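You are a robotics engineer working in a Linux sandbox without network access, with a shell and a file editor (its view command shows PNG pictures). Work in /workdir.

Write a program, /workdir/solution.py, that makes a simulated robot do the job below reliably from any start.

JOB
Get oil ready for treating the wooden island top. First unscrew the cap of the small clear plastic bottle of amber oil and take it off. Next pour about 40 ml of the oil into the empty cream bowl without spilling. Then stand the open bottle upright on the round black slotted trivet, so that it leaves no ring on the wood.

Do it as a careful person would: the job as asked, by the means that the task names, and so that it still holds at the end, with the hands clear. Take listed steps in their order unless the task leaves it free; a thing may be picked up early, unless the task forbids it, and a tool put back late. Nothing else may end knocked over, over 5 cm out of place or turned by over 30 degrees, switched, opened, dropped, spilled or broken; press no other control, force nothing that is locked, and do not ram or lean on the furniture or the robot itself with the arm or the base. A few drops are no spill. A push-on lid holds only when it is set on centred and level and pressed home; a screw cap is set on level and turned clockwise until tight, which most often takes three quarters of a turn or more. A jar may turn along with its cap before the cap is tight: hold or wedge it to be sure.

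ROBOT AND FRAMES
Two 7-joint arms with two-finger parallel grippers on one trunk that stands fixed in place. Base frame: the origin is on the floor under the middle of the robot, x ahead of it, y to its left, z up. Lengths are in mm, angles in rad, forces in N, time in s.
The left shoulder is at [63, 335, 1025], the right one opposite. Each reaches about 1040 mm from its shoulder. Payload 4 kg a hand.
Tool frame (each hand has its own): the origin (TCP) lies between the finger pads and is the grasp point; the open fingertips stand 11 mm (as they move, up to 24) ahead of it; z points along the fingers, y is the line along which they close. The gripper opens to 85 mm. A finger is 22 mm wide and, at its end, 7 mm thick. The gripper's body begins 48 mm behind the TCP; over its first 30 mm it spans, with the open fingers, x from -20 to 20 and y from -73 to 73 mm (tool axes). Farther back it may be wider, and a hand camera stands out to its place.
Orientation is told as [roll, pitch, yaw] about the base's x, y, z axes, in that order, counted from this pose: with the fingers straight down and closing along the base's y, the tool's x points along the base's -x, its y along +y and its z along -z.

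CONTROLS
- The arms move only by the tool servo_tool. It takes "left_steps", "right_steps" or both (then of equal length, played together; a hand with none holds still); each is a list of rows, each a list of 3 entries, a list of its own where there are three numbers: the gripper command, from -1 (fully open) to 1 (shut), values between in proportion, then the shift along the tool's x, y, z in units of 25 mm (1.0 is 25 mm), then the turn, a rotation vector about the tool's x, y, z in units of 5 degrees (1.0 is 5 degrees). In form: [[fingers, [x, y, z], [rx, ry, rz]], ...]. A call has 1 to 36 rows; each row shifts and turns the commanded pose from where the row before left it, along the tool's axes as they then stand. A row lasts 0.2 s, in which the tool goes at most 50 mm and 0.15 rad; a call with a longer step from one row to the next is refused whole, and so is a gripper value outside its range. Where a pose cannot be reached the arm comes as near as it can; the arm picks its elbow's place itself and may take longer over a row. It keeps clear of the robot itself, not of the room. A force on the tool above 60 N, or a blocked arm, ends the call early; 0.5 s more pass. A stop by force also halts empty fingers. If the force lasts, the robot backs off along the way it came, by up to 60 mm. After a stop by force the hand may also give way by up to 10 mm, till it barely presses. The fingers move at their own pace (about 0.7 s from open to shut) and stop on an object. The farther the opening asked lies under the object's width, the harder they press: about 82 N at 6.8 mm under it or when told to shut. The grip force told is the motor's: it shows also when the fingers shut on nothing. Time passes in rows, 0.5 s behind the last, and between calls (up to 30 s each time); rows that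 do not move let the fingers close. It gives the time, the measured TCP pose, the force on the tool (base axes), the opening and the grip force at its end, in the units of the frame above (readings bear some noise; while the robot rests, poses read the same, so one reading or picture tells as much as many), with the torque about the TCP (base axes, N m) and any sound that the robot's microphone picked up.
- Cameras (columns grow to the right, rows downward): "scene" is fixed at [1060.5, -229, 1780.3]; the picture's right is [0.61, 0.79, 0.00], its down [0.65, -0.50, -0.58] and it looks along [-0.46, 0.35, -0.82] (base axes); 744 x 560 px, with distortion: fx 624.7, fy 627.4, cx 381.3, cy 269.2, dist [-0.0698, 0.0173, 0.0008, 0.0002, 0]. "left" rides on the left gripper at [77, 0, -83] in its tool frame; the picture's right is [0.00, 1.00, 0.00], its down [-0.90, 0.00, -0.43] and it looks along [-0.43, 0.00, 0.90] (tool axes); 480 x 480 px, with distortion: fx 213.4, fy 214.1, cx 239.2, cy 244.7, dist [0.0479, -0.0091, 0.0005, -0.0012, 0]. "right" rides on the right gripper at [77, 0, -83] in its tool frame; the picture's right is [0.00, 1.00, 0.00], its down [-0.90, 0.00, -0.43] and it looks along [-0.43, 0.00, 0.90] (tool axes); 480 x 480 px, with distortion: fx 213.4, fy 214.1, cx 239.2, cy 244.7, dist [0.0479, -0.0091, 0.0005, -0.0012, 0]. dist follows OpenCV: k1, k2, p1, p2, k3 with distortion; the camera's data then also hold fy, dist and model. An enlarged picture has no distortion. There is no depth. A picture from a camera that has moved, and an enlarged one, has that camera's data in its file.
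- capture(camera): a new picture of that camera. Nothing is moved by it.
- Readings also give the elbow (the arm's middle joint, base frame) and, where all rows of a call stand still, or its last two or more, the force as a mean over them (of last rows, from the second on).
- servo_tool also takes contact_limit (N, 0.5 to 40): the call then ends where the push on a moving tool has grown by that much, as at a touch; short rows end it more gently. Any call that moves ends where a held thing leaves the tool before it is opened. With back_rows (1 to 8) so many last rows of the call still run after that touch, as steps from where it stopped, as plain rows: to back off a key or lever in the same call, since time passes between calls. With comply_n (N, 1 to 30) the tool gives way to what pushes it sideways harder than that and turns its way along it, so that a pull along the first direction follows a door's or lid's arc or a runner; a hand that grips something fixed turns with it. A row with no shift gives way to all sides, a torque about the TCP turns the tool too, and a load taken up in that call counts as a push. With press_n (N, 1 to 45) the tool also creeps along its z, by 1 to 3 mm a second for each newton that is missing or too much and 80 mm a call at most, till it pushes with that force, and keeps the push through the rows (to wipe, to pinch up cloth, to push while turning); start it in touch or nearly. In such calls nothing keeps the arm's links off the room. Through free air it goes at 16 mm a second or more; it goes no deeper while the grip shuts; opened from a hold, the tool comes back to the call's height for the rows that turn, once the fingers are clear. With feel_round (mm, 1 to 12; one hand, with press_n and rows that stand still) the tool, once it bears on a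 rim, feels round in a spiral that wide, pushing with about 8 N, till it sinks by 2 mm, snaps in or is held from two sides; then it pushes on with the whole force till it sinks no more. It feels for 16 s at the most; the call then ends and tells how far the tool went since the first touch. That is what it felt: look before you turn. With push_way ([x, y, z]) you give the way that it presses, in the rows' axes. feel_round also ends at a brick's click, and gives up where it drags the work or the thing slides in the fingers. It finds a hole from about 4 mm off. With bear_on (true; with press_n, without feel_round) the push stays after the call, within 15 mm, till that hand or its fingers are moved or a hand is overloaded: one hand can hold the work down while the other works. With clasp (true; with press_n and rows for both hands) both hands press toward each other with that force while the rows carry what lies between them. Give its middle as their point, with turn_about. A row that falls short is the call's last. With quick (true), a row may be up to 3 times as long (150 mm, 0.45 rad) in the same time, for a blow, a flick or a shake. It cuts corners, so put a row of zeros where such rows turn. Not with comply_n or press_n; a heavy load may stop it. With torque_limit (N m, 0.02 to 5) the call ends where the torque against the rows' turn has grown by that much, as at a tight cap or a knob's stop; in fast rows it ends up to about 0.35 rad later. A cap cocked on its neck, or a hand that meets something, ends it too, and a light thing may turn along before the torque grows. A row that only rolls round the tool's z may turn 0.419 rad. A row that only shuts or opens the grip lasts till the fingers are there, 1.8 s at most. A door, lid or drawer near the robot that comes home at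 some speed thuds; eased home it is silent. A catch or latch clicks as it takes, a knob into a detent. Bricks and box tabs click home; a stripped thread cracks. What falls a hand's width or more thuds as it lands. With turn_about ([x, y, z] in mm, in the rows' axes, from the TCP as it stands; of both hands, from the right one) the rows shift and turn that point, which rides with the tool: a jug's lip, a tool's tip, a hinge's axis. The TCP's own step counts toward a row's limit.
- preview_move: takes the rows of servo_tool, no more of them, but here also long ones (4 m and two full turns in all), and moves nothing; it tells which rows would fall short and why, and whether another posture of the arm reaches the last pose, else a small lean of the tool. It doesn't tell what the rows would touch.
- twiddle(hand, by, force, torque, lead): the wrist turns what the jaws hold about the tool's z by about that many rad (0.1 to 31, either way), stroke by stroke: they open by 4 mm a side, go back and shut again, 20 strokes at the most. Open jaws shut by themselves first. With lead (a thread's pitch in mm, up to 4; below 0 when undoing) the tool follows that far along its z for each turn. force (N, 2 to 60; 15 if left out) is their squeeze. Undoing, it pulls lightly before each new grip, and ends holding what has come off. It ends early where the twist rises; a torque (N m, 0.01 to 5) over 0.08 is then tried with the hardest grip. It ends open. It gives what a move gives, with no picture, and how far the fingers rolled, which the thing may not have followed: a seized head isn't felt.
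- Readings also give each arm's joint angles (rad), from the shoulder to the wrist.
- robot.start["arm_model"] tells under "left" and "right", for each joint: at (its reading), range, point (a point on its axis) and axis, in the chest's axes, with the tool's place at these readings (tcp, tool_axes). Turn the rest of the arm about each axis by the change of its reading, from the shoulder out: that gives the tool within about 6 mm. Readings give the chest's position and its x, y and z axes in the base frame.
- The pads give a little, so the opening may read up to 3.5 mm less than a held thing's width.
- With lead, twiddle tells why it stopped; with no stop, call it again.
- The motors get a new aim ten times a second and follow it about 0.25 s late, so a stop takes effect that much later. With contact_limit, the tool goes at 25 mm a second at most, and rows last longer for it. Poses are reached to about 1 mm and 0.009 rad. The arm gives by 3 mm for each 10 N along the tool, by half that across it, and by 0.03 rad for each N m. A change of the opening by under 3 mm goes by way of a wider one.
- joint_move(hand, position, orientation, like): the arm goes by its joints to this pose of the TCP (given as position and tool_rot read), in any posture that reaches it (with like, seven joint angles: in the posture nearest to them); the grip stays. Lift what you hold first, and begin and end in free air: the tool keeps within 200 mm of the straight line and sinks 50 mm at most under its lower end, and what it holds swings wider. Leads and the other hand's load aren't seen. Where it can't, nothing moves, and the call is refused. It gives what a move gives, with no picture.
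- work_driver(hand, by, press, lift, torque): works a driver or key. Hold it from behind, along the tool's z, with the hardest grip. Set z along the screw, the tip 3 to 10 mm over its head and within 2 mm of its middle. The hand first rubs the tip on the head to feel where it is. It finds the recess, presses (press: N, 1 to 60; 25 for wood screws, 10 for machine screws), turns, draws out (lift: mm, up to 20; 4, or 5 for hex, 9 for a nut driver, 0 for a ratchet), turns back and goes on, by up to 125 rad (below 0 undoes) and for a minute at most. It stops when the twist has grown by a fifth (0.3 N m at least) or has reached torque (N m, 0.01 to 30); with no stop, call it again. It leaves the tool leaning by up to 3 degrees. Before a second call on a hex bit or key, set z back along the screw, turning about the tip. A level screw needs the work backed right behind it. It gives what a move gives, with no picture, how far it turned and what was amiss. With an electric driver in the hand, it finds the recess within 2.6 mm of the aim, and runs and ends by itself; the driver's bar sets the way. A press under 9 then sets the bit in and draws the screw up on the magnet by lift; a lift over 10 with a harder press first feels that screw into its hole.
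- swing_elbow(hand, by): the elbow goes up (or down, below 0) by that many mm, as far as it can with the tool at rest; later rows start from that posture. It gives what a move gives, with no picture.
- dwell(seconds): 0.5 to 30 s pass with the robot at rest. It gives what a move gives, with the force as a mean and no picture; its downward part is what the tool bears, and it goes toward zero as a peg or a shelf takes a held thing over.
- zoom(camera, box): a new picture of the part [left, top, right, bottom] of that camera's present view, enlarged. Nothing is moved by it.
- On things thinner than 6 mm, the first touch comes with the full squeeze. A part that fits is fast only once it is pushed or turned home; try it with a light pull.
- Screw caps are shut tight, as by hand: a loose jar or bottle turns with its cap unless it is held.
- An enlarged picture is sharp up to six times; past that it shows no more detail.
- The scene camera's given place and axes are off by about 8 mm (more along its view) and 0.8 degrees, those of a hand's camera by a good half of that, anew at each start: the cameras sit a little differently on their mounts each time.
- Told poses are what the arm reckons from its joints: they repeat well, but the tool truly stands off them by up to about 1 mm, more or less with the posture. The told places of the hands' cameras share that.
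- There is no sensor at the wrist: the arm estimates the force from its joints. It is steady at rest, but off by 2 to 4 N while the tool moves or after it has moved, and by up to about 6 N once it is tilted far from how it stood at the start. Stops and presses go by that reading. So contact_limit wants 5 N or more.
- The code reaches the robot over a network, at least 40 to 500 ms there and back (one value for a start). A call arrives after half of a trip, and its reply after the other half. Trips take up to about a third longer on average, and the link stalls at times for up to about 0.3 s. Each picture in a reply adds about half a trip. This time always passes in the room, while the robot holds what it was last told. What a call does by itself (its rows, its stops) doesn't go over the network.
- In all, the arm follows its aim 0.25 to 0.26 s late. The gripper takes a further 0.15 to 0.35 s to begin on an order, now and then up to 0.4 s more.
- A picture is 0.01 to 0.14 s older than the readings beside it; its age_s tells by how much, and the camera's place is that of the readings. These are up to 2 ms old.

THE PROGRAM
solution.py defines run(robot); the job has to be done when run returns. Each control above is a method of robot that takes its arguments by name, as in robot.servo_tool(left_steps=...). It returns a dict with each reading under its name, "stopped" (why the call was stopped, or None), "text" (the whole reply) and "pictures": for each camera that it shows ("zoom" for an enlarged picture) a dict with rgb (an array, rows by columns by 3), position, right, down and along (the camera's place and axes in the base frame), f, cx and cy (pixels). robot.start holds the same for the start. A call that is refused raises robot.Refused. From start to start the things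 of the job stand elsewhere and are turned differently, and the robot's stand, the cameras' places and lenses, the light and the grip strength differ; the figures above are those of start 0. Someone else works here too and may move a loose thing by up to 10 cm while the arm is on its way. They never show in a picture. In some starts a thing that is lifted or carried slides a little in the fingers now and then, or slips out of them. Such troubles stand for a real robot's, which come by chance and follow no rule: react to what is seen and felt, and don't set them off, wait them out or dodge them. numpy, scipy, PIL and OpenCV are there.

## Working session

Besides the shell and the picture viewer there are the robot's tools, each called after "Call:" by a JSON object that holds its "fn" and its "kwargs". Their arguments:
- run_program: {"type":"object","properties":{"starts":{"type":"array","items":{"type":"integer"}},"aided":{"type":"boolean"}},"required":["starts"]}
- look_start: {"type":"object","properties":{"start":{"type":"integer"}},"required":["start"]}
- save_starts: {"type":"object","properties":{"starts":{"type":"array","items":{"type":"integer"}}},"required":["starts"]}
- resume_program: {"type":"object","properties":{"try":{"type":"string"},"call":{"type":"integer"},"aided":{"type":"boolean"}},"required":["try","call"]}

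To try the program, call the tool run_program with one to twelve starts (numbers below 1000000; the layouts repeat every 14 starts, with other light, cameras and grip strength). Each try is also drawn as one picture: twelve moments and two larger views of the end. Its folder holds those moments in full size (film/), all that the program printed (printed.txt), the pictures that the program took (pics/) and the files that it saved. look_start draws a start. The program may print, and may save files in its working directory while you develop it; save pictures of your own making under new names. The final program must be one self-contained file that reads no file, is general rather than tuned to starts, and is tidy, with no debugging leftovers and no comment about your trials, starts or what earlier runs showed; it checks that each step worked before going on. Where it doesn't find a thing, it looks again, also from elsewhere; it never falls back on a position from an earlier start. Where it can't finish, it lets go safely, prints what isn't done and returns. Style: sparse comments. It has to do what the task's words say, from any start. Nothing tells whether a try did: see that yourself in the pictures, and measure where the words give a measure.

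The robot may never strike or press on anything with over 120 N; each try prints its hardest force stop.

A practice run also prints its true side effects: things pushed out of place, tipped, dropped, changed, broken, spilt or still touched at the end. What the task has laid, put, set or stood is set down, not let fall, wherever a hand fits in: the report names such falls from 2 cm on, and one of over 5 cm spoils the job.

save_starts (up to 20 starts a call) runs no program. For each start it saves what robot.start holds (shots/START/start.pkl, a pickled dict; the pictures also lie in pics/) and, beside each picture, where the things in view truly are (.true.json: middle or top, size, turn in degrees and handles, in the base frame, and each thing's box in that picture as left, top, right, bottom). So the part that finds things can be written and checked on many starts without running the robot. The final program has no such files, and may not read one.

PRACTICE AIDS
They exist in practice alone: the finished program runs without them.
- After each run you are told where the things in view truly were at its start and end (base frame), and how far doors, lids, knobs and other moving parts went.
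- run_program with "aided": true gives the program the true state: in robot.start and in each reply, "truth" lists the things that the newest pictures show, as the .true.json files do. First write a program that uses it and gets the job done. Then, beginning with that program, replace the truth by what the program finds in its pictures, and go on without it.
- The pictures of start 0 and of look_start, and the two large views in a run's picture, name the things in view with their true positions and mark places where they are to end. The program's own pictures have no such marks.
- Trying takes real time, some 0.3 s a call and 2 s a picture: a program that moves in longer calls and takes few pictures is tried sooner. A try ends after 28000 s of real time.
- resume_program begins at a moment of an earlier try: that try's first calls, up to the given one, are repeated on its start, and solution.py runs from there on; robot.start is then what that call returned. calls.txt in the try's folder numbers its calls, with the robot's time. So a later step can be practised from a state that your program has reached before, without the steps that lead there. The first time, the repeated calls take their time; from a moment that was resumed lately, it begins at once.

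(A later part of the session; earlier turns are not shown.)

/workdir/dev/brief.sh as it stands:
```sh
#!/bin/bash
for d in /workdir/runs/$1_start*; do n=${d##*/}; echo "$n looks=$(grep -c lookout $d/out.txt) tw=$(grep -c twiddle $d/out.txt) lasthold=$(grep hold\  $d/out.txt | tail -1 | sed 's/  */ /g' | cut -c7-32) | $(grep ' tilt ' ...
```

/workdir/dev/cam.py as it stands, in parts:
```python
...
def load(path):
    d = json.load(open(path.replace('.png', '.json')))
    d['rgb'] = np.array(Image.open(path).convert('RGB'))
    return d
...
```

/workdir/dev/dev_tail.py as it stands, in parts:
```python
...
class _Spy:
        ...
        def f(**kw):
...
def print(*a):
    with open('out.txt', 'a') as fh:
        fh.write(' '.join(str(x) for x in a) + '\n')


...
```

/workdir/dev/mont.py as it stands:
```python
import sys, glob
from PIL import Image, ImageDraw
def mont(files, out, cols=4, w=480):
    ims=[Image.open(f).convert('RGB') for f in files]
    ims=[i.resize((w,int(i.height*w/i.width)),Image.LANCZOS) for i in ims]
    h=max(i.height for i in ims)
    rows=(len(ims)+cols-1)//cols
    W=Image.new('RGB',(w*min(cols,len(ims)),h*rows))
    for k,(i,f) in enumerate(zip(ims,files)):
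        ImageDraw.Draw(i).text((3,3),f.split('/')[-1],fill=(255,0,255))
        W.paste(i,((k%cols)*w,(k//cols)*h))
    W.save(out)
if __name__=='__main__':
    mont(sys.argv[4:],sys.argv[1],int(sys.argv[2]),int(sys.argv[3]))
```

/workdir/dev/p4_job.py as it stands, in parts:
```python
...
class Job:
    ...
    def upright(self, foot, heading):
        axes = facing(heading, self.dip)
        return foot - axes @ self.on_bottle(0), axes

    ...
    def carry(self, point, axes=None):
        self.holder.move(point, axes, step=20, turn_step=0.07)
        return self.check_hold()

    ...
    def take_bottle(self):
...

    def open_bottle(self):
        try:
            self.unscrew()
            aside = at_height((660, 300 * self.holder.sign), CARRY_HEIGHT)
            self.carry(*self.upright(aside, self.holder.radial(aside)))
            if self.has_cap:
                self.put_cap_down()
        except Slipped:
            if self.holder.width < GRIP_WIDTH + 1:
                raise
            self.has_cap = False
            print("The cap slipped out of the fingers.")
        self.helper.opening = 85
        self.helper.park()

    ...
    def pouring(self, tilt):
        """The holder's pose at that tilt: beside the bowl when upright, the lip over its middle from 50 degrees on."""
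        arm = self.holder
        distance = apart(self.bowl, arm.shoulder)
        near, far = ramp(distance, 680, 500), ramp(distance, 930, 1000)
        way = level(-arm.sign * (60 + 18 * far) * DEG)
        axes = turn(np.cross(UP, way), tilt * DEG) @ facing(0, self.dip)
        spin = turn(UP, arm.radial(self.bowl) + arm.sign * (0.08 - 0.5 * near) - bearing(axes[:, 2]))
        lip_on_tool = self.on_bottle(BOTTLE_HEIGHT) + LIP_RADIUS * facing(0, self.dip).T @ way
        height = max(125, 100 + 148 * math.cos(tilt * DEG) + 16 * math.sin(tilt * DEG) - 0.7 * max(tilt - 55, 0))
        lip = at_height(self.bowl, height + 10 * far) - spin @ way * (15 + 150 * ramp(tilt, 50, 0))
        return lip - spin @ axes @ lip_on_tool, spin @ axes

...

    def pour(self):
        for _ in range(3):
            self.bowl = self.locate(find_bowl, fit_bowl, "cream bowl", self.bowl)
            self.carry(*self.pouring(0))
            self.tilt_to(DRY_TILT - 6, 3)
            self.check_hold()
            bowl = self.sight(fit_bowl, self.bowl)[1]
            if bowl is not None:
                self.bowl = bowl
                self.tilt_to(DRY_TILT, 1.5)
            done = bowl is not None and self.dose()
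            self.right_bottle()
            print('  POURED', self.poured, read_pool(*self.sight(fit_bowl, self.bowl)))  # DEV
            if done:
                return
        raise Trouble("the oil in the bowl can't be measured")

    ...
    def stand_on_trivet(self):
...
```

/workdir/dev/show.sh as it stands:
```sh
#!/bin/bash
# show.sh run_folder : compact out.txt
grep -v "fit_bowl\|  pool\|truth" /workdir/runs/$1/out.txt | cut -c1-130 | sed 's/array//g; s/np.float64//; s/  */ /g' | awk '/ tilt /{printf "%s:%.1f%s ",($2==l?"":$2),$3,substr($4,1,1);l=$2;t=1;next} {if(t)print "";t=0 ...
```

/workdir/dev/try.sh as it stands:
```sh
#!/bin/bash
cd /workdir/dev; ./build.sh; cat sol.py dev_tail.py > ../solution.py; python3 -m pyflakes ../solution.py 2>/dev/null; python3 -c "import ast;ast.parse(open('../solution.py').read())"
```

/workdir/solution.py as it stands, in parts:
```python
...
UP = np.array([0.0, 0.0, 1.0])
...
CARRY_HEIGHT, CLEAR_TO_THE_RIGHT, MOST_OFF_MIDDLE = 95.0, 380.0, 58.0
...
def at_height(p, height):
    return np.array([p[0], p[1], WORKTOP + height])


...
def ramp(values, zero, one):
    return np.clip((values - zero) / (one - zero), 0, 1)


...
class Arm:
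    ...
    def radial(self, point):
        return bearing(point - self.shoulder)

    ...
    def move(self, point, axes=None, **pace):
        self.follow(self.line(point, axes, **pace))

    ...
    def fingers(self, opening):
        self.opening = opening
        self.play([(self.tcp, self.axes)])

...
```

Call:
{"fn": "run_program", "kwargs": {"starts": [42,44,43,54,50,61,48,49,53,46,55,45], "aided": true}}

```text
start 42: the program ran to its end; ended at 250 s after 136 calls; force stops 0; side effects: none; picture: runs/017_start42/film.png
truly, at the start (base frame, mm): block oil bottle middle [705.0, 40.0, 989.0], turned 25.0 degrees; prep bowl middle [792.0, 242.0, 949.0], turned 68.0 degrees; trivet top [817.0, -116.0, 933.0], turned -90.0 degrees; lid middle [705.0, 40.0, 1058.0], turned 25.0 degrees
truly, at the end (base frame, mm): block oil bottle middle [821.0, -112.0, 1007.0], turned 2.0 degrees; prep bowl middle [792.0, 242.0, 949.0], turned 68.0 degrees; trivet top [817.0, -116.0, 933.0], turned -90.0 degrees; trivet middle [817.0, -116.0, 924.0], turned -90.0 degrees; lid middle [686.0, -376.0, 923.0], turned 170.0 degrees; wooden spoon middle [780.0, -380.0, 923.0], turned 92.0 degrees
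truly, parts that move: gadget drawer slides from 0 (shut) to 470 (open) mm: 0 at the start, 0 to 0 on the way, 0 at the end; cloth drawer slides from 0 (shut) to 470 (open) mm: 0 at the start, 0 to 0 on the way, 0 at the end

start 44: the program ran to its end; ended at 273 s after 144 calls; force stops 0; side effects: none; picture: runs/017_start44/film.png
truly, at the start (base frame, mm): block oil bottle middle [865.0, -81.0, 989.0], turned 175.0 degrees; prep bowl middle [758.0, 234.0, 949.0], turned 123.0 degrees; trivet top [836.0, -236.0, 933.0], turned -16.0 degrees
truly, at the end (base frame, mm): block oil bottle middle [837.0, -234.0, 1007.0], turned 162.0 degrees; prep bowl middle [758.0, 234.0, 949.0], turned 123.0 degrees; trivet top [836.0, -236.0, 933.0], turned -16.0 degrees; wooden spoon middle [680.0, -399.0, 923.0], turned 92.0 degrees; trivet middle [836.0, -236.0, 924.0], turned -16.0 degrees; lid middle [683.0, -111.0, 923.0], turned -20.0 degrees; egg middle [1014.0, 22.0, 943.0], turned -132.0 degrees; egg bowl middle [1010.0, 41.0, 949.0], turned 0.0 degrees; kitchen scale middle [900.0, -469.0, 924.0], turned 90.0 degrees; egg middle [1014.0, 65.0, 944.0], turned -160.0 degrees; turner middle [710.0, -621.0, 1063.0], turned 90.0 degrees; kitchen scale tare button middle [986.0, -414.0, 934.0], slid to -0.0 (shut 0.0, open 2.0); slotted spoon middle [689.0, -638.0, 1061.0], turned 97.0 degrees; wooden spatula middle [734.0, -647.0, 1051.0], turned 78.0 degrees
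truly, parts that move: gadget drawer slides from 0 (shut) to 470 (open) mm: 0 at the start, 0 to 0 on the way, 0 at the end; kitchen scale tare button slides from 0 (shut) to 2 (open) mm: -0 at the start, -0 to -0 on the way, -0 at the end

start 43: the program ran to its end; ended at 235 s after 105 calls; force stops 0; side effects: none; picture: runs/017_start43/film.png
truly, at the start (base frame, mm): block oil bottle middle [791.0, 75.0, 989.0], turned 22.0 degrees; prep bowl middle [742.0, 266.0, 949.0], turned 129.0 degrees; trivet top [829.0, -95.0, 933.0], turned 172.0 degrees
truly, at the end (base frame, mm): block oil bottle middle [834.0, -101.0, 1007.0], turned 1.0 degrees; prep bowl middle [742.0, 266.0, 949.0], turned 129.0 degrees; trivet top [829.0, -95.0, 933.0], turned 172.0 degrees; trivet middle [829.0, -95.0, 924.0], turned 172.0 degrees; lid middle [715.0, -244.0, 923.0], turned 160.0 degrees; wooden spoon middle [777.0, -430.0, 923.0], turned 92.0 degrees; turner middle [807.0, -652.0, 1063.0], turned 90.0 degrees
truly, parts that move: gadget drawer slides from 0 (shut) to 470 (open) mm: 0 at the start, 0 to 0 on the way, 0 at the end; kitchen scale tare button slides from 0 (shut) to 2 (open) mm: -0 at the start, -0 to -0 on the way, -0 at the end

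start 54: the program ran to its end; ended at 243 s after 105 calls; force stops 0; side effects: none; picture: runs/017_start54/film.png
truly, at the start (base frame, mm): block oil bottle middle [693.0, -14.0, 989.0], turned 105.0 degrees; prep bowl middle [792.0, 234.0, 949.0], turned 170.0 degrees; trivet top [778.0, -250.0, 933.0], turned -14.0 degrees; lid middle [693.0, -14.0, 1058.0], turned 105.0 degrees
truly, at the end (base frame, mm): block oil bottle middle [780.0, -251.0, 1007.0], turned 95.0 degrees; prep bowl middle [792.0, 234.0, 949.0], turned 170.0 degrees; trivet top [778.0, -250.0, 933.0], turned -14.0 degrees; lid middle [675.0, -92.0, 923.0], turned -84.0 degrees; trivet middle [778.0, -250.0, 924.0], turned -14.0 degrees; wooden spoon middle [614.0, -430.0, 923.0], turned 92.0 degrees; egg middle [948.0, -9.0, 943.0], turned -132.0 degrees; egg bowl middle [944.0, 10.0, 949.0], turned 0.0 degrees; egg middle [948.0, 34.0, 944.0], turned -160.0 degrees; kitchen scale middle [834.0, -500.0, 924.0], turned 90.0 degrees; utensil crock middle [644.0, -710.0, 988.0], turned 0.0 degrees; kitchen scale tare button middle [920.0, -445.0, 934.0], slid to -0.0 (shut 0.0, open 2.0)
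truly, parts that move: gadget drawer slides from 0 (shut) to 470 (open) mm: 0 at the start, 0 to 0 on the way, 0 at the end; kitchen scale tare button slides from 0 (shut) to 2 (open) mm: -0 at the start, -0 to -0 on the way, -0 at the end; cloth drawer slides from 0 (shut) to 470 (open) mm: 0 at the start, 0 to 0 on the way, 0 at the end

start 50: the program ran to its end; ended at 237 s after 125 calls; force stops 0; side effects: none; picture: runs/017_start50/film.png
truly, at the start (base frame, mm): block oil bottle middle [661.0, 11.0, 989.0], turned 48.0 degrees; prep bowl middle [793.0, 387.0, 949.0], turned 113.0 degrees; trivet top [821.0, -220.0, 933.0], turned 31.0 degrees; lid middle [661.0, 11.0, 1058.0], turned 48.0 degrees
truly, at the end (base frame, mm): block oil bottle middle [824.0, -220.0, 1007.0], turned 39.0 degrees; prep bowl middle [793.0, 387.0, 949.0], turned 113.0 degrees; trivet top [821.0, -220.0, 933.0], turned 31.0 degrees; lid middle [674.0, -92.0, 923.0], turned -132.0 degrees; trivet middle [821.0, -220.0, 924.0], turned 31.0 degrees; wooden spoon middle [646.0, -380.0, 923.0], turned 92.0 degrees; turner middle [676.0, -602.0, 1063.0], turned 90.0 degrees; wooden spatula middle [700.0, -628.0, 1051.0], turned 78.0 degrees; slotted spoon middle [655.0, -619.0, 1061.0], turned 97.0 degrees; kitchen scale middle [866.0, -450.0, 924.0], turned 90.0 degrees; kitchen scale tare button middle [952.0, -395.0, 934.0], slid to -0.0 (shut 0.0, open 2.0); egg middle [980.0, 41.0, 943.0], turned -132.0 degrees; utensil crock middle [676.0, -660.0, 988.0], turned 0.0 degrees; egg bowl middle [976.0, 60.0, 949.0], turned 0.0 degrees; egg middle [980.0, 84.0, 944.0], turned -160.0 degrees
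truly, parts that move: gadget drawer slides from 0 (shut) to 470 (open) mm: 0 at the start, 0 to 0 on the way, 0 at the end; kitchen scale tare button slides from 0 (shut) to 2 (open) mm: -0 at the start, -0 to -0 on the way, -0 at the end; cloth drawer slides from 0 (shut) to 470 (open) mm: 0 at the start, 0 to 0 on the way, 0 at the end

start 61: the program ran to its end; ended at 213 s after 115 calls; force stops 0; side effects: none; picture: runs/017_start61/film.png
truly, at the start (base frame, mm): block oil bottle middle [758.0, -54.0, 989.0], turned 84.0 degrees; prep bowl middle [685.0, 187.0, 949.0], turned 126.0 degrees; trivet top [940.0, -305.0, 933.0], turned -179.0 degrees
truly, at the end (base frame, mm): block oil bottle middle [941.0, -307.0, 1007.0], turned 77.0 degrees; prep bowl middle [685.0, 187.0, 949.0], turned 126.0 degrees; trivet top [940.0, -305.0, 933.0], turned -179.0 degrees; trivet middle [940.0, -305.0, 924.0], turned -179.0 degrees; wooden spoon middle [739.0, -430.0, 923.0], turned 92.0 degrees; kitchen scale middle [959.0, -500.0, 924.0], turned 90.0 degrees; egg middle [1073.0, -9.0, 943.0], turned -132.0 degrees; egg bowl middle [1069.0, 10.0, 949.0], turned 0.0 degrees; egg middle [1073.0, 34.0, 944.0], turned -160.0 degrees; kitchen scale tare button middle [1045.0, -445.0, 934.0], slid to -0.0 (shut 0.0, open 2.0); turner middle [769.0, -652.0, 1063.0], turned 90.0 degrees; wooden spatula middle [793.0, -678.0, 1051.0], turned 78.0 degrees; slotted spoon middle [748.0, -669.0, 1061.0], turned 97.0 degrees; utensil crock middle [769.0, -710.0, 988.0], turned 0.0 degrees
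truly, parts that move: gadget drawer slides from 0 (shut) to 470 (open) mm: 0 at the start, 0 to 0 on the way, 0 at the end; cloth drawer slides from 0 (shut) to 470 (open) mm: 0 at the start, 0 to 0 on the way, 0 at the end; kitchen scale tare button slides from 0 (shut) to 2 (open) mm: -0 at the start, -0 to -0 on the way, -0 at the end

start 48: the program ran to its end; ended at 64 s after 48 calls; force stops 0; side effects: block oil tipped; block oil was dropped, not set down; picture: runs/017_start48/film.png
truly, at the start (base frame, mm): block oil bottle middle [660.0, 202.0, 989.0], turned -129.0 degrees; prep bowl middle [853.0, 378.0, 949.0], turned 57.0 degrees; trivet top [674.0, -98.0, 933.0], turned 73.0 degrees; lid middle [660.0, 202.0, 1058.0], turned -129.0 degrees; trivet middle [674.0, -98.0, 924.0], turned 73.0 degrees
truly, at the end (base frame, mm): block oil bottle middle [745.0, 156.0, 942.0], turned -119.0 degrees; prep bowl middle [853.0, 378.0, 949.0], turned 57.0 degrees; trivet top [674.0, -98.0, 933.0], turned 73.0 degrees; wooden spoon middle [639.0, -380.0, 923.0], turned 92.0 degrees; turner middle [669.0, -602.0, 1063.0], turned 90.0 degrees; slotted spoon middle [648.0, -619.0, 1061.0], turned 97.0 degrees; wooden spatula middle [693.0, -628.0, 1051.0], turned 78.0 degrees; utensil crock middle [669.0, -660.0, 988.0], turned 0.0 degrees; kitchen scale middle [859.0, -450.0, 924.0], turned 90.0 degrees; trivet middle [674.0, -98.0, 924.0], turned 73.0 degrees; kitchen scale tare button middle [945.0, -395.0, 934.0], slid to -0.0 (shut 0.0, open 2.0)
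truly, parts that move: gadget drawer slides from 0 (shut) to 470 (open) mm: 0 at the start, 0 to 0 on the way, 0 at the end; kitchen scale tare button slides from 0 (shut) to 2 (open) mm: -0 at the start, -0 to -0 on the way, -0 at the end

start 49: the program ran to its end; ended at 232 s after 111 calls; force stops 0; side effects: none; picture: runs/017_start49/film.png
truly, at the start (base frame, mm): block oil bottle middle [792.0, 56.0, 989.0], turned 90.0 degrees; prep bowl middle [768.0, 413.0, 949.0], turned -23.0 degrees; trivet top [771.0, -254.0, 933.0], turned -25.0 degrees
truly, at the end (base frame, mm): block oil bottle middle [770.0, -257.0, 1007.0], turned 65.0 degrees; prep bowl middle [768.0, 413.0, 949.0], turned -23.0 degrees; trivet top [771.0, -254.0, 933.0], turned -25.0 degrees; lid middle [676.0, -94.0, 923.0], turned -107.0 degrees; wooden spoon middle [605.0, -430.0, 923.0], turned 92.0 degrees; trivet middle [771.0, -254.0, 924.0], turned -25.0 degrees; turner middle [635.0, -652.0, 1063.0], turned 90.0 degrees; slotted spoon middle [614.0, -669.0, 1061.0], turned 97.0 degrees; wooden spatula middle [659.0, -678.0, 1051.0], turned 78.0 degrees; kitchen scale middle [825.0, -500.0, 924.0], turned 90.0 degrees; egg middle [939.0, -9.0, 943.0], turned -132.0 degrees; egg bowl middle [935.0, 10.0, 949.0], turned 0.0 degrees; utensil crock middle [635.0, -710.0, 988.0], turned 0.0 degrees; egg middle [939.0, 34.0, 944.0], turned -160.0 degrees; kitchen scale tare button middle [911.0, -445.0, 934.0], slid to -0.0 (shut 0.0, open 2.0)
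truly, parts that move: gadget drawer slides from 0 (shut) to 470 (open) mm: 0 at the start, 0 to 0 on the way, 0 at the end; kitchen scale tare button slides from 0 (shut) to 2 (open) mm: -0 at the start, -0 to -0 on the way, -0 at the end

start 53: the program ran to its end; ended at 251 s after 101 calls; force stops 0; side effects: none; picture: runs/017_start53/film.png
truly, at the start (base frame, mm): block oil bottle middle [634.0, -63.0, 989.0], turned 89.0 degrees; prep bowl middle [916.0, 249.0, 949.0], turned 163.0 degrees; trivet top [789.0, -28.0, 933.0], turned 83.0 degrees; lid middle [634.0, -63.0, 1058.0], turned 89.0 degrees
truly, at the end (base frame, mm): block oil bottle middle [791.0, -22.0, 1007.0], turned 109.0 degrees; prep bowl middle [916.0, 249.0, 949.0], turned 163.0 degrees; trivet top [789.0, -28.0, 933.0], turned 83.0 degrees; trivet middle [789.0, -28.0, 924.0], turned 83.0 degrees; lid middle [711.0, -195.0, 923.0], turned -89.0 degrees; wooden spoon middle [745.0, -430.0, 923.0], turned 92.0 degrees; gadget drawer middle [806.0, 96.0, 769.0], slid to 0.0 (shut 0.0, open 470.0)
truly, parts that move: gadget drawer slides from 0 (shut) to 470 (open) mm: 0 at the start, 0 to 0 on the way, 0 at the end; cloth drawer slides from 0 (shut) to 470 (open) mm: 0 at the start, 0 to 0 on the way, 0 at the end

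start 46: the program ran to its end; ended at 236 s after 113 calls; force stops 0; side effects: none; picture: runs/017_start46/film.png
truly, at the start (base frame, mm): block oil bottle middle [752.0, -106.0, 989.0], turned 88.0 degrees; prep bowl middle [930.0, 343.0, 949.0], turned 67.0 degrees; trivet top [945.0, -219.0, 933.0], turned 169.0 degrees; lid middle [752.0, -106.0, 1058.0], turned 88.0 degrees
truly, at the end (base frame, mm): block oil bottle middle [929.0, -209.0, 1007.0], turned 89.0 degrees; prep bowl middle [930.0, 343.0, 949.0], turned 67.0 degrees; trivet top [945.0, -219.0, 933.0], turned 169.0 degrees; lid middle [695.0, -152.0, 923.0], turned -102.0 degrees; trivet middle [945.0, -219.0, 924.0], turned 169.0 degrees; wooden spoon middle [774.0, -430.0, 923.0], turned 92.0 degrees; turner middle [804.0, -652.0, 1063.0], turned 90.0 degrees; slotted spoon middle [783.0, -669.0, 1061.0], turned 97.0 degrees; wooden spatula middle [828.0, -678.0, 1051.0], turned 78.0 degrees; kitchen scale middle [994.0, -500.0, 924.0], turned 90.0 degrees; egg middle [1108.0, -9.0, 943.0], turned -132.0 degrees; egg bowl middle [1104.0, 10.0, 949.0], turned 0.0 degrees; egg middle [1108.0, 34.0, 944.0], turned -160.0 degrees; utensil crock middle [804.0, -710.0, 988.0], turned 0.0 degrees; kitchen scale tare button middle [1080.0, -445.0, 934.0], slid to -0.0 (shut 0.0, open 2.0); cloth drawer middle [810.0, -532.0, 770.0], slid to 0.0 (shut 0.0, open 470.0)
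truly, parts that move: gadget drawer slides from 0 (shut) to 470 (open) mm: 0 at the start, 0 to 0 on the way, 0 at the end; cloth drawer slides from 0 (shut) to 470 (open) mm: 0 at the start, 0 to 0 on the way, 0 at the end; kitchen scale tare button slides from 0 (shut) to 2 (open) mm: -0 at the start, -0 to -0 on the way, -0 at the end

start 55: the program ran to its end; ended at 166 s after 86 calls; force stops 0; side effects: none; picture: runs/017_start55/film.png
truly, at the start (base frame, mm): block oil bottle middle [834.0, 206.0, 989.0], turned -63.0 degrees; prep bowl middle [670.0, 338.0, 949.0], turned -39.0 degrees; trivet top [780.0, -33.0, 933.0], turned 78.0 degrees
truly, at the end (base frame, mm): block oil bottle middle [781.0, -28.0, 1007.0], turned -102.0 degrees; prep bowl middle [670.0, 338.0, 949.0], turned -39.0 degrees; trivet top [780.0, -33.0, 933.0], turned 78.0 degrees; lid middle [640.0, -48.0, 923.0], turned 67.0 degrees; trivet middle [780.0, -33.0, 924.0], turned 78.0 degrees; wooden spoon middle [680.0, -311.0, 923.0], turned 92.0 degrees; kitchen scale middle [900.0, -381.0, 924.0], turned 90.0 degrees; egg middle [1014.0, 110.0, 943.0], turned -132.0 degrees; egg bowl middle [1010.0, 129.0, 949.0], turned 0.0 degrees; gadget drawer middle [806.0, 146.0, 769.0], slid to 0.0 (shut 0.0, open 470.0); egg middle [1014.0, 153.0, 944.0], turned -160.0 degrees
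truly, parts that move: gadget drawer slides from 0 (shut) to 470 (open) mm: 0 at the start, 0 to 0 on the way, 0 at the end; kitchen scale tare button slides from 0 (shut) to 2 (open) mm: -0 at the start, -0 to -0 on the way, -0 at the end

start 45: the program ran to its end; ended at 214 s after 105 calls; force stops 0; side effects: none; picture: runs/017_start45/film.png
truly, at the start (base frame, mm): block oil bottle middle [653.0, 59.0, 989.0], turned 127.0 degrees; prep bowl middle [807.0, 292.0, 949.0], turned 112.0 degrees; trivet top [864.0, -102.0, 933.0], turned -43.0 degrees; lid middle [653.0, 59.0, 1058.0], turned 127.0 degrees
truly, at the end (base frame, mm): block oil bottle middle [865.0, -103.0, 1007.0], turned 147.0 degrees; prep bowl middle [807.0, 292.0, 949.0], turned 112.0 degrees; trivet top [864.0, -102.0, 933.0], turned -43.0 degrees; trivet middle [864.0, -102.0, 924.0], turned -43.0 degrees; lid middle [699.0, -192.0, 923.0], turned -52.0 degrees; wooden spoon middle [768.0, -430.0, 923.0], turned 92.0 degrees; gadget drawer middle [806.0, 96.0, 769.0], slid to 0.0 (shut 0.0, open 470.0); egg bowl middle [1098.0, 10.0, 949.0], turned 0.0 degrees; egg middle [1102.0, -9.0, 943.0], turned -132.0 degrees; turner middle [798.0, -652.0, 1063.0], turned 90.0 degrees; egg middle [1102.0, 34.0, 944.0], turned -160.0 degrees; slotted spoon middle [777.0, -669.0, 1061.0], turned 97.0 degrees; wooden spatula middle [822.0, -678.0, 1051.0], turned 78.0 degrees
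truly, parts that move: gadget drawer slides from 0 (shut) to 470 (open) mm: 0 at the start, 0 to 0 on the way, 0 at the end; cloth drawer slides from 0 (shut) to 470 (open) mm: 0 at the start, 0 to 0 on the way, 0 at the end; kitchen scale tare button slides from 0 (shut) to 2 (open) mm: -0 at the start, -0 to -0 on the way, -0 at the end
```

```bash
cd /workdir/dev; ./brief.sh 017 | cut -c1-260; cat ../runs/017_start48/out.txt | cut -c1-150 | head -50; cut -c1-210 ../runs/017_start48/log.txt | sed 's/q=\[[^]]*\]//; s/block oil bottle/b/' | head -40
```

```text
017_start42 looks=2 tw=1 lasthold=[ 59.5 1. -18.5] 13.0 ['0. | 82.53:10.4(4) 84.87:32.2(4) 85.72:37.3(3)  | 
017_start43 looks=1 tw=1 lasthold=[ 61.9 -1.2 -13.8] 12.5 [' | 82.70:14.9(4) 84.89:31.3(3) 85.74:41.7(4)  | 
017_start44 looks=2 tw=1 lasthold=[ 64.9 0.4 -14.4] 11.2 ['0 | 82.93:13.4(4) 85.01:32.6(4) 85.64:35.3(3) 86.27:40.7(3)  | 
017_start45 looks=1 tw=1 lasthold=[ 63.4 0.1 -13.4] 11.9 ['0 | 82.52:14.8(4) 84.93:34.8(4) 85.60:37.6(3)  | 
017_start46 looks=1 tw=1 lasthold=[ 65.2 -0.1 -13.6] 11.7 [' | 82.71:15.7(5) 84.78:32.5(4) 85.56:43.1(6)  | 
017_start48 looks=4 tw=0 lasthold=[ 62.5 1.4 -12.9] 12.3 ['0 |  | the left hand lost what it held;Stopped: the left arm fell short of [ 547. -508. 1130.]. Not done: pick the bottle up; take the cap ;While letting go: the right arm fell short of [ 430. -335. 11
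017_start49 looks=1 tw=1 lasthold=[ 51.1 -0.1 -19.6] 18.2 [' | 84.64:17.3(4) 86.65:34.2(4) 87.66:42.7(4)  | 
017_start50 looks=2 tw=1 lasthold=[ 57.9 1.2 -17.5] 13.4 ['0 | 82.46:8.2(3) 84.59:32.7(6) 85.60:38.4(4)  | 
017_start53 looks=1 tw=1 lasthold=[ 61.5 1.6 -11.2] 10.6 ['0 | 84.92:19.8(4) 86.90:38.9(4)  | 
017_start54 looks=1 tw=1 lasthold=[ 62.9 0.6 -12.8] 11.4 ['0 | 82.47:12.6(4) 85.13:34.3(3) 85.58:41.1(4)  | 
017_start55 looks=1 tw=1 lasthold=[ 49.4 0.7 -17.9] 15.7 ['0 |  | Stopped: the cream bowl was not found. Not done: pour the oil; stand the bottle on the trivet.;
017_start61 looks=2 tw=1 lasthold=[ 41.9 -0.8 -27.9] 21.7 [' | 82.77:19.9(4) 84.85:39.9(5)  | 
    [truth] block oil bottle [660. 202. 989.] 0
    [truth] prep bowl [853. 378. 949.] 0
    [truth] trivet [674. -98. 933.] None
    [truth] lid [ 660.  202. 1058.] 0
holder left [656. 200. 915.] [844. 376. 915.] [660. -96. 915.] [array([ 0.9, -2.4, -0.8]), array([-9.7,  0. ,  4.6])]
  lookout [656. 204. 915.] -38 -12 [844. 376. 915.]
  cap [657.6 202.2 914.6] 0.90
  cap [658.9 201.8 912.9] 0.92
  cap [658.9 201.9 913.2] 0.90
  cap [659.5 202.2 913.6] 0.88
  cap [658.7 200.7 913.6] 0.89
    [truth] block oil bottle [659. 201. 993.] 1
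  hold [37.  -0.1 -8.1] 11.4 ['0.85'] 53.5
    [truth] block oil bottle [658. 201. 989.] 0
  lookout [652. 204. 915.] -38 -13 [844. 376. 915.]
  cap [655.9 201.5 914.7] 0.87
  cap [657.5 200.5 913. ] 0.93
  cap [657.1 201.1 913.2] 0.93
  cap [657.5 201.3 913.4] 0.89
  cap [656.9 200.  913.5] 0.91
  hold [ 62.5   1.4 -12.9] 12.3 ['0.84'] 53.2
the left hand lost what it held
  lookout [ 624. -500.  915.] -38 -56 [844. 372. 915.]
  lookout [ 620. -616.  915.] -56 -60 [844. 372. 915.]
Stopped: the left arm fell short of [ 547. -508. 1130.]. Not done: pick the bottle up; take the cap off; pour the oil; stand the bottle on the trivet.
While letting go: the right arm fell short of [ 430. -335. 1195.].
1 servo_tool t=3.7 left [388.1, 247.0, 1193.4]  F=[-0.4, -1.0, 0.7] w=85.2 None | []
2 servo_tool t=6.7 right [370.0, -67.7, 1226.3]  F=[0.7, -0.6, 0.5] w=85.2 None | []
3 servo_tool t=9.8 right [430.0, -334.5, 1195.6]  F=[0.8, -0.1, -0.5] w=85.2 None | []
4 servo_tool t=10.6 left [388.2, 246.9, 1193.5]  F=[-0.2, 0.0, -1.0] w=85.2 None | []
5 servo_tool t=14.5 left [624.9, 206.9, 1129.9]  F=[0.1, -4.0, -0.1] w=85.2 None | []
6 servo_tool t=16.6 left [553.0, 280.2, 1130.5]  F=[2.2, -2.4, -0.6] w=85.2 None | []
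7 capture {'camera': 'left'} [('b', [660.0, 202.0, 989.0], 0), ('lid', [660.0, 202.0, 1058.0], 0)]
8 zoom {'camera': 'left', 'box': [199, 206, 279, 286]} [('b', [660.0, 202.0, 989.0], 0), ('lid', [660.0, 202.0, 1058.0], 0)]
9 servo_tool t=19.4 left [565.1, 274.8, 1005.0]  F=[1.8, -2.0, 1.1] w=85.2 None | []
10 zoom {'camera': 'left', 'box': [197, 104, 290, 197]} [('b', [660.0, 202.0, 989.0], 0), ('lid', [660.0, 202.0, 1058.0], 0)]
11 servo_tool t=21.3 left [621.3, 229.7, 991.1]  F=[0.8, -1.6, 0.5] w=85.2 None | []
12 zoom {'camera': 'left', 'box': [168, 85, 315, 232]} [('b', [660.0, 202.0, 989.0], 0), ('lid', [660.0, 202.0, 1058.0], 0)]
13 servo_tool t=22.9 left [658.8, 202.0, 980.6]  F=[1.1, -1.2, 0.0] w=85.2 None | []
14 zoom {'camera': 'left', 'box': [123, 44, 371, 292]} [('b', [660.0, 202.0, 989.0], 0), ('lid', [660.0, 202.0, 1058.0], 0)]
15 servo_tool t=25.3 left [658.9, 202.4, 981.1]  F=[1.2, -1.1, 0.0] w=53.5 None | []
16 zoom {'camera': 'left', 'box': [145, 67, 349, 271]} [('b', [660.0, 201.0, 989.0], 0), ('lid', [659.0, 201.0, 1059.0], 0)]
17 servo_tool t=27.5 left [658.9, 202.1, 1011.0]  F=[2.0, -2.5, -2.2] w=53.5 None | []
18 zoom {'camera': 'left', 'box': [118, 75, 383, 340]} [('b', [659.0, 201.0, 993.0], 1), ('lid', [660.0, 202.0, 1063.0], 1)]
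19 servo_tool t=29.4 left [659.0, 202.2, 1011.0]  F=[2.0, -2.4, -0.1] w=85.2 None | []
20 servo_tool t=31.7 left [567.1, 273.8, 1036.2]  F=[2.5, -3.0, 0.0] w=85.2 None | []
21 servo_tool t=33.1 left [567.7, 273.5, 1130.0]  F=[1.4, -2.5, -1.0] w=85.2 None | []
22 servo_tool t=34.0 left [556.0, 279.9, 1129.5]  F=[2.2, -3.3, 0.5] w=85.2 None | []
23 capture {'camera': 'left'} [('b', [658.0, 201.0, 989.0], 0), ('lid', [658.0, 201.0, 1058.0], 0)]
24 zoom {'camera': 'left', 'box': [202, 209, 282, 289]} [('b', [658.0, 201.0, 989.0], 0), ('lid', [658.0, 201.0, 1058.0], 0)]
25 servo_tool t=36.8 left [562.5, 274.3, 1005.9]  F=[1.1, -3.1, -0.2] w=85.2 None | []
26 zoom {'camera': 'left', 'box': [197, 105, 289, 197]} [('b', [658.0, 201.0, 989.0], 0), ('lid', [658.0, 201.0, 1058.0], 0)]
27 servo_tool t=38.7 left [620.4, 228.5, 990.2]  F=[1.0, -2.0, 1.2] w=85.2 None | []
28 zoom {'camera': 'left', 'box': [169, 82, 317, 231]} [('b', [658.0, 201.0, 989.0], 0), ('lid', [658.0, 201.0, 1058.0], 0)]
29 servo_tool t=40.2 left [657.9, 201.0, 981.3]  F=[0.2, -2.3, 0.1] w=85.2 None | []
30 zoom {'camera': 'left', 'box': [124, 47, 372, 295]} [('b', [658.0, 201.0, 989.0], 0), ('lid', [658.0, 201.0, 1058.0], 0)]
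31 servo_tool t=42.6 left [657.5, 201.1, 981.5]  F=[0.6, -2.4, -0.5] w=53.2 None | []
32 zoom {'camera': 'left', 'box': [144, 69, 349, 274]} [('b', [658.0, 200.0, 989.0], 0), ('lid', [657.0, 200.0, 1059.0], 0)]
33 servo_tool t=44.1 left [657.4, 201.6, 1011.2]  F=[1.3, -2.9, -4.2] w=53.2 None | []
34 zoom {'camera': 'left', 'box': [117, 77, 383, 342]} [('b', [658.0, 200.0, 1019.0], 0), ('lid', [657.0, 200.0, 1089.0], 0)]
35 servo_tool t=47.3 left [657.1, 202.3, 1076.3]  F=[2.5, -3.1, -1.1] w=47.5 stopped in row 6 (left hand): the held thing left the tool; the commanded pose is 
36 servo_tool t=48.7 left [657.1, 202.3, 1076.3]  F=[2.4, -2.9, -1.2] w=85.2 None | []
37 servo_tool t=51.0 left [565.4, 272.6, 1101.1]  F=[2.0, -3.6, -0.7] w=85.2 None | []
38 servo_tool t=51.8 left [566.0, 273.0, 1129.3]  F=[1.6, -3.5, -1.0] w=85.2 None | []
39 servo_tool t=52.6 left [554.2, 279.1, 1130.1]  F=[1.2, -3.4, 0.0] w=85.2 None | []
40 capture {'camera': 'left'} [('b', [745.0, 156.0, 942.0], 90), ('lid', [806.0, 122.0, 942.0], 90)]
```

```bash
cd /workdir/runs; grep "left the tool" 017_start48/log.txt 015_start19/log.txt 016_start47/log.txt | cut -c1-520; ls 017_start48 017_start48/film; cat 017_start48/printed.txt; cd ../dev; ./show.sh 017_start55 | tail -12;  ./show.sh 017_start50 | head -24 | grep -v " cap "; ./show.sh 017_start61 | head -24 | grep -v " cap "
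```

```text
017_start48/log.txt:35 servo_tool t=47.3 left [657.1, 202.3, 1076.3] q=[0.119, 0.475, 0.377, 2.1, 1.023, -1.145, -0.607] F=[2.5, -3.1, -1.1] w=47.5 stopped in row 6 (left hand): the held thing left the tool; the commanded pose is now the measured one | []
015_start19/log.txt:101 servo_tool t=225.5 right [935.1, -466.4, 1079.6] q=[-0.166, 0.845, -0.01, 1.281, 0.028, -0.365, -0.016] F=[-0.1, 0.2, 1.3] w=46.8 stopped in row 4 (right hand): the held thing left the tool; the commanded pose is now the measured one | []
016_start47/log.txt:198 servo_tool t=423.4 right [775.8, -131.6, 1119.9] q=[0.571, 0.504, 0.553, 1.67, 1.049, -0.431, -1.145] F=[-1.2, -1.3, -0.2] w=47.7 stopped in row 10 (right hand): the held thing left the tool; the commanded pose is now the measured one | []
017_start48:
calls.txt
film
film.png
log.txt
out.txt
pics
printed.txt
solution.py

017_start48/film:
00_0s.png
01_7s.png
02_14s.png
03_20s.png
04_25s.png
05_32s.png
06_43s.png
07_49s.png
08_54s.png
09_59s.png
10_64s.png
11_64s.png
 cap spot [640. -48. 915.] True [640.2 -48.3 939.3]
 found cream bowl [668. 320. 915.]
 found cream bowl [668. 320. 915.]
Stopped: the cream bowl was not found. Not done: pour the oil; stand the bottle on the trivet.
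 hold [ 49.3 0.8 -17.5] 16.4 ['0.72'] 51.5
 found trivet [780. -28. 915.]
 fit_trivet [779.6 -29.4 915.9] 0.97
 hold [ 49.4 0.7 -17.9] 15.7 ['0.91'] 51.5
 fit_trivet [779.7 -29.4 915.2] 0.83
 down True [ 0.1 -0. 0.1]
 fit_trivet [779.7 -29.3 915. ] 0.71
 standing [ 2.4 -1.2 -2. ] 0.90
holder left [684. 24. 915.] [808. 392. 915.] [ 848. -204. 915.] [([ 0.4, -0.3, -4.2]), ([-1.8, -1.9, 5. ])]
 lookout [660. 12. 915.] -37 -28 [788. 368. 915.]
 hold [37. 0.5 -7.8] 11.6 ['0.84'] 52.0
 lookout [660. 8. 915.] -44 -29 [788. 368. 915.]
 hold [ 62.4 1.9 -12.7] 12.0 ['0.86'] 52.9
 hold [ 62.3 1.8 -12.7] 12.1 ['0.86'] 52.9
 hold [ 62. 1.9 -12.2] 12.5 ['0.88'] 52.9
 twiddle it has come off its thread and is still held 29.2 3
 hold [ 62.3 1.7 -14. ] 12.0 ['0.21', '0.88'] 52.9
 hold [ 62.1 0.8 -14.2] 11.9 ['0.83'] 52.9
 found cream bowl [792. 380. 915.]
 hold [ 61.3 1.5 -15. ] 12.2 ['0.83'] 52.4
 hold [ 62.6 1.3 -14.7] 12.3 ['0.96'] 52.4
holder right [756. -48. 915.] [688. 196. 915.] [ 936. -300. 915.] [([-4.4, -4.9, 0.7]), ([-1.1, -5. , -1.7])]
 lookout [756. -52. 915.] 22 22 [684. 184. 915.]
 hold [32. -0.7 -7.2] 7.4 ['0.76'] 53.2
 lookout [748. -52. 915.] 22 22 [684. 184. 915.]
 hold [ 63.4 -1.2 -13. ] 12.6 ['0.75'] 53.2
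 hold [ 63. -1.2 -13.3] 13.0 ['0.77'] 52.8
 hold [ 62.8 -1.4 -12. ] 13.0 ['0.89'] 52.8
 twiddle it has come off its thread and is still held 29.2 3
 hold [ 62.4 -0.6 -11.9] 11.9 ['0.31', '0.89'] 51.5
 hold [ 62.2 -0.7 -12.5] 12.2 ['0.80'] 51.5
 found cream bowl [684. 188. 915.]
 hold [ 62.4 -0.9 -12.8] 11.9 ['0.87'] 51.5
 hold [ 55.6 -0.1 -15.9] 16.4 ['0.94'] 51.5
```

View /workdir/runs/017_start48/film.png

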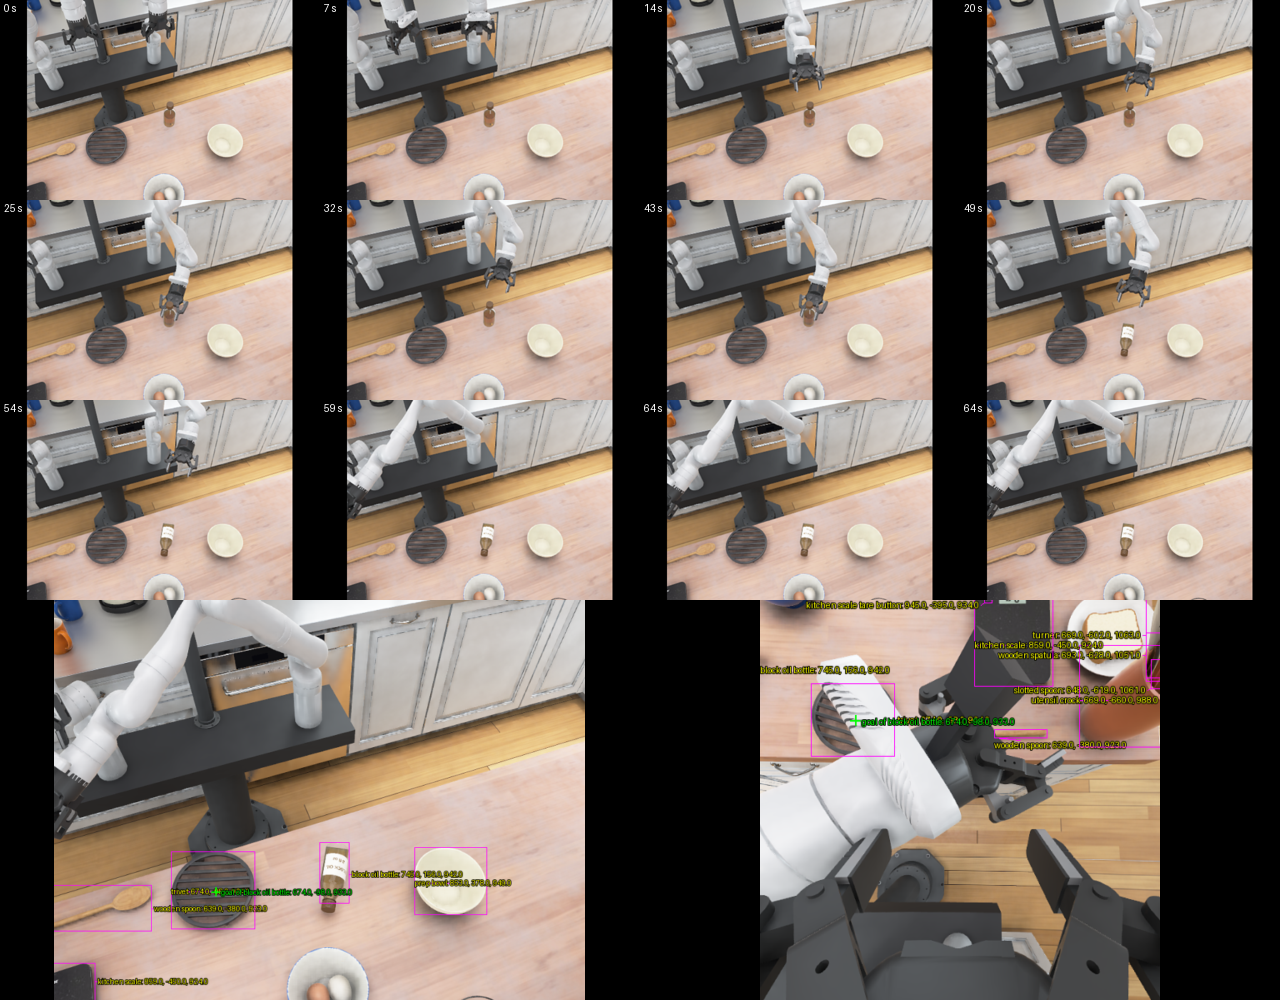

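```bash
cd /workdir/dev; grep -n "fit_bowl\|found" ../runs/017_start55/out.txt | head; python3 - <<'EOF'
import json,glob
from mont import mont
fs=[f for f in sorted(glob.glob('../runs/017_start55/pics/*.png'))]
print([f.split('/')[-1][:-4] for f in fs])
i=[k for k,f in enumerate(fs) if f.endswith('right.png')][1]
mont(fs[i+1:i+13],'/tmp/m.png',4,300)
EOF
```

```text
22:  found cream bowl [668. 320. 915.]
23:  found cream bowl [668. 320. 915.]
24:Stopped: the cream bowl was not found. Not done: pour the oil; stand the bottle on the trivet.
26:  found trivet [780. -28. 915.]
['000_left', '000_right', '000_scene', '009_left', '010_zoom', '013_zoom', '015_zoom', '017_zoom', '020_zoom', '022_zoom', '024_zoom', '027_zoom', '034_zoom', '040_zoom', '042_right', '054_zoom', '055_scene', '057_right', '058_scene', '060_right', '062_zoom', '064_scene', '066_right', '067_scene', '069_right', '071_zoom', '072_scene', '074_right', '075_scene', '077_right', '078_scene', '080_right', '087_zoom', '090_zoom', '091_zoom', '093_zoom', '094_zoom', '098_zoom', '101_zoom']
```

View /tmp/m.png

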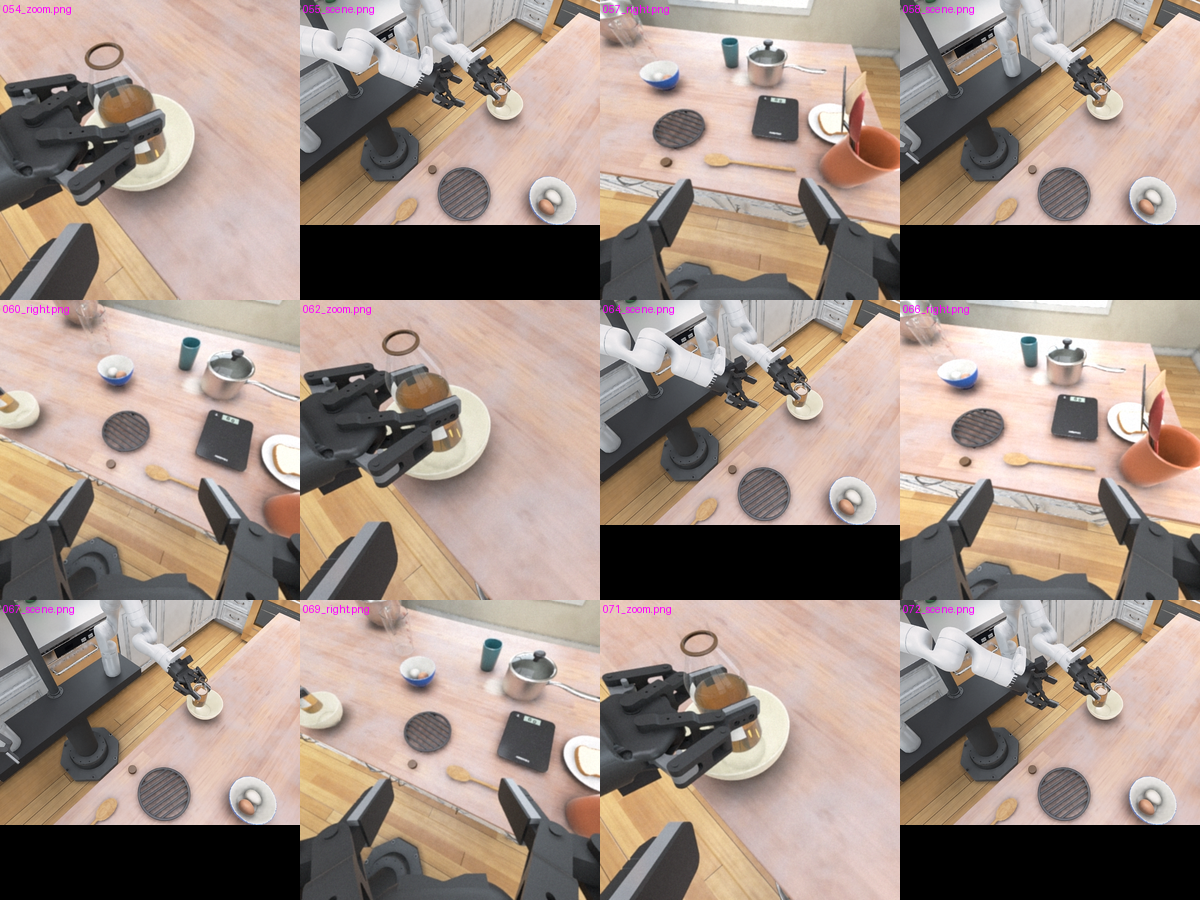

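```bash
cd /workdir/dev; python3 - <<'EOF'
s=open('p4_job.py').read()
old='''            aside = at_height((660, 300 * self.holder.sign), CARRY_HEIGHT)
            self.carry(*self.upright(aside, self.holder.radial(aside)))
'''
new='''            self.step_aside()
'''
s=s.replace(old,new)
s=s.replace('''    def open_bottle(self):''','''    def step_aside(self):
        (x, y, z), axes = self.pouring(0)
        self.carry(np.array([x, self.holder.sign * max(self.holder.sign * y, 280), z]), axes)

    def open_bottle(self):''')
s=s.replace('''    def pour(self):
        for _ in range(3):''','''    def pour(self):
        self.holder.move(*self.pouring(0), step=20)
        for _ in range(3):''')
s=s.replace("(15 + 150 * ramp(tilt, 50, 0))","(15 + 180 * ramp(tilt, 50, 0))")
open('p4_job.py','w').write(s)
EOF
cat > dev_resume.py <<'EOF'


def _resumed(robot, n):
    import pickle
    start = pickle.load(open('/workdir/shots/%d/start.pkl' % n, 'rb'))
    now = dict(robot.start)
    robot.start = start
    job = Job(robot)
    job.arms[0].readings.update(now)
    return job
EOF
./try.sh; cat dev_resume.py >> ../solution.py; cat >> ../solution.py <<'EOF'


def _run(robot):
    job = _resumed(robot, 47)
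    job.helper, job.holder = job.arms
    job.bottle, job.bowl, job.trivet = at_height((774, -94), 0), at_height((685, 187), 0), at_height((940, -305), 0)
    job.neck = ring_outline
    job.holder.fingers(85)
    job.holder.move(job.holder.tcp + 60 * UP)
    job.take_bottle()
    job.stand_on_trivet()
EOF
tail -3 ../runs/016_start47/calls.txt; python3 kin.py | cut -c1-60,100-
```

```text
196 419.4 s zoom
197 420.9 s servo_tool
198 423.4 s servo_tool
0 l [0.8 0.4 1.1 0.5] q2>-0.1 q4 1.3-2.4 q6 1.5 | r [0.6 0.3
1 l [0.5 0.4 1.  0.7] q2>-0.0 q4 1.3-2.3 q6 1.5 | r [0.6 0.3
2 l [0.6 0.2 1.  0.7] q2>0.1 q4 0.9-2.3 q6 1.5 | r [0.6 0.3 
3 l [0.8 0.4 1.3 0.9] q2>-0.1 q4 1.1-2.4 q6 1.5 | r [0.6 0.3
4 l [0.6 0.6 0.9 1.1] q2>0.0 q4 0.3-2.1 q6 1.5 | r [0.6 0.3 
5 r [0.6 0.4 1.2 0.8] q2>-0.0 q4 1.3-2.2 q6 1.3 | l [0.5 0.3
6 l [0.6 0.4 1.5 0.9] q2>-0.1 q4 1.4-2.4 q6 1.5 | r [0.6 0.3
7 l [0.6 0.3 1.2 0.6] q2>-0.0 q4 1.1-2.4 q6 1.5 | r [0.6 0.4
8 l [0.9 0.4 1.3 0.8] q2>-0.1 q4 1.0-2.4 q6 1.5 | r [0.6 0.4
9 l [1.  0.5 1.7 0.9] q2>-0.1 q4 1.4-2.4 q6 1.5 | r [0.6 0.3
10 l [1.1 0.4 1.4 0.8] q2>-0.1 q4 1.4-2.4 q6 1.5 | r [0.6 0.
11 l [1.  0.6 1.  1. ] q2>-0.1 q4 1.1-2.4 q6 1.5 | r [0.6 0.
12 l [0.7 0.3 1.1 0.6] q2>-0.1 q4 1.1-2.3 q6 1.5 | r [0.6 0.
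13 l [0.7 0.5 1.4 1. ] q2>-0.0 q4 1.4-2.4 q6 1.5 | r [0.6 0.
```

Call:
{"fn": "resume_program", "kwargs": {"try": "016_start47", "call": 198, "aided": true}}

```text
start 47: the program ran to its end; ended at 463 s after 34 calls; force stops 0; side effects: none; picture: runs/018_start47/film.png
truly, at the start (base frame, mm): block oil bottle middle [758.0, -54.0, 989.0], turned 84.0 degrees; prep bowl middle [685.0, 187.0, 949.0], turned 126.0 degrees; trivet top [940.0, -305.0, 933.0], turned -179.0 degrees
truly, at the end (base frame, mm): block oil bottle middle [937.0, -304.0, 1007.0], turned 75.0 degrees; prep bowl middle [685.0, 187.0, 949.0], turned 126.0 degrees; trivet top [940.0, -305.0, 933.0], turned -179.0 degrees; wooden spoon middle [739.0, -430.0, 923.0], turned 92.0 degrees; trivet middle [940.0, -305.0, 924.0], turned -179.0 degrees; kitchen scale middle [959.0, -500.0, 924.0], turned 90.0 degrees; egg middle [1073.0, -9.0, 943.0], turned -132.0 degrees; egg bowl middle [1069.0, 10.0, 949.0], turned 0.0 degrees; kitchen scale tare button middle [1045.0, -445.0, 934.0], slid to -0.0 (shut 0.0, open 2.0); egg middle [1073.0, 34.0, 944.0], turned -160.0 degrees; cloth drawer middle [810.0, -532.0, 770.0], slid to 0.0 (shut 0.0, open 470.0); gadget drawer middle [806.0, 96.0, 769.0], slid to 0.0 (shut 0.0, open 470.0)
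truly, parts that move: gadget drawer slides from 0 (shut) to 470 (open) mm: 0 at the start, 0 to 0 on the way, 0 at the end; kitchen scale tare button slides from 0 (shut) to 2 (open) mm: -0 at the start, -0 to -0 on the way, -0 at the end; cloth drawer slides from 0 (shut) to 470 (open) mm: 0 at the start, 0 to 0 on the way, 0 at the end
```

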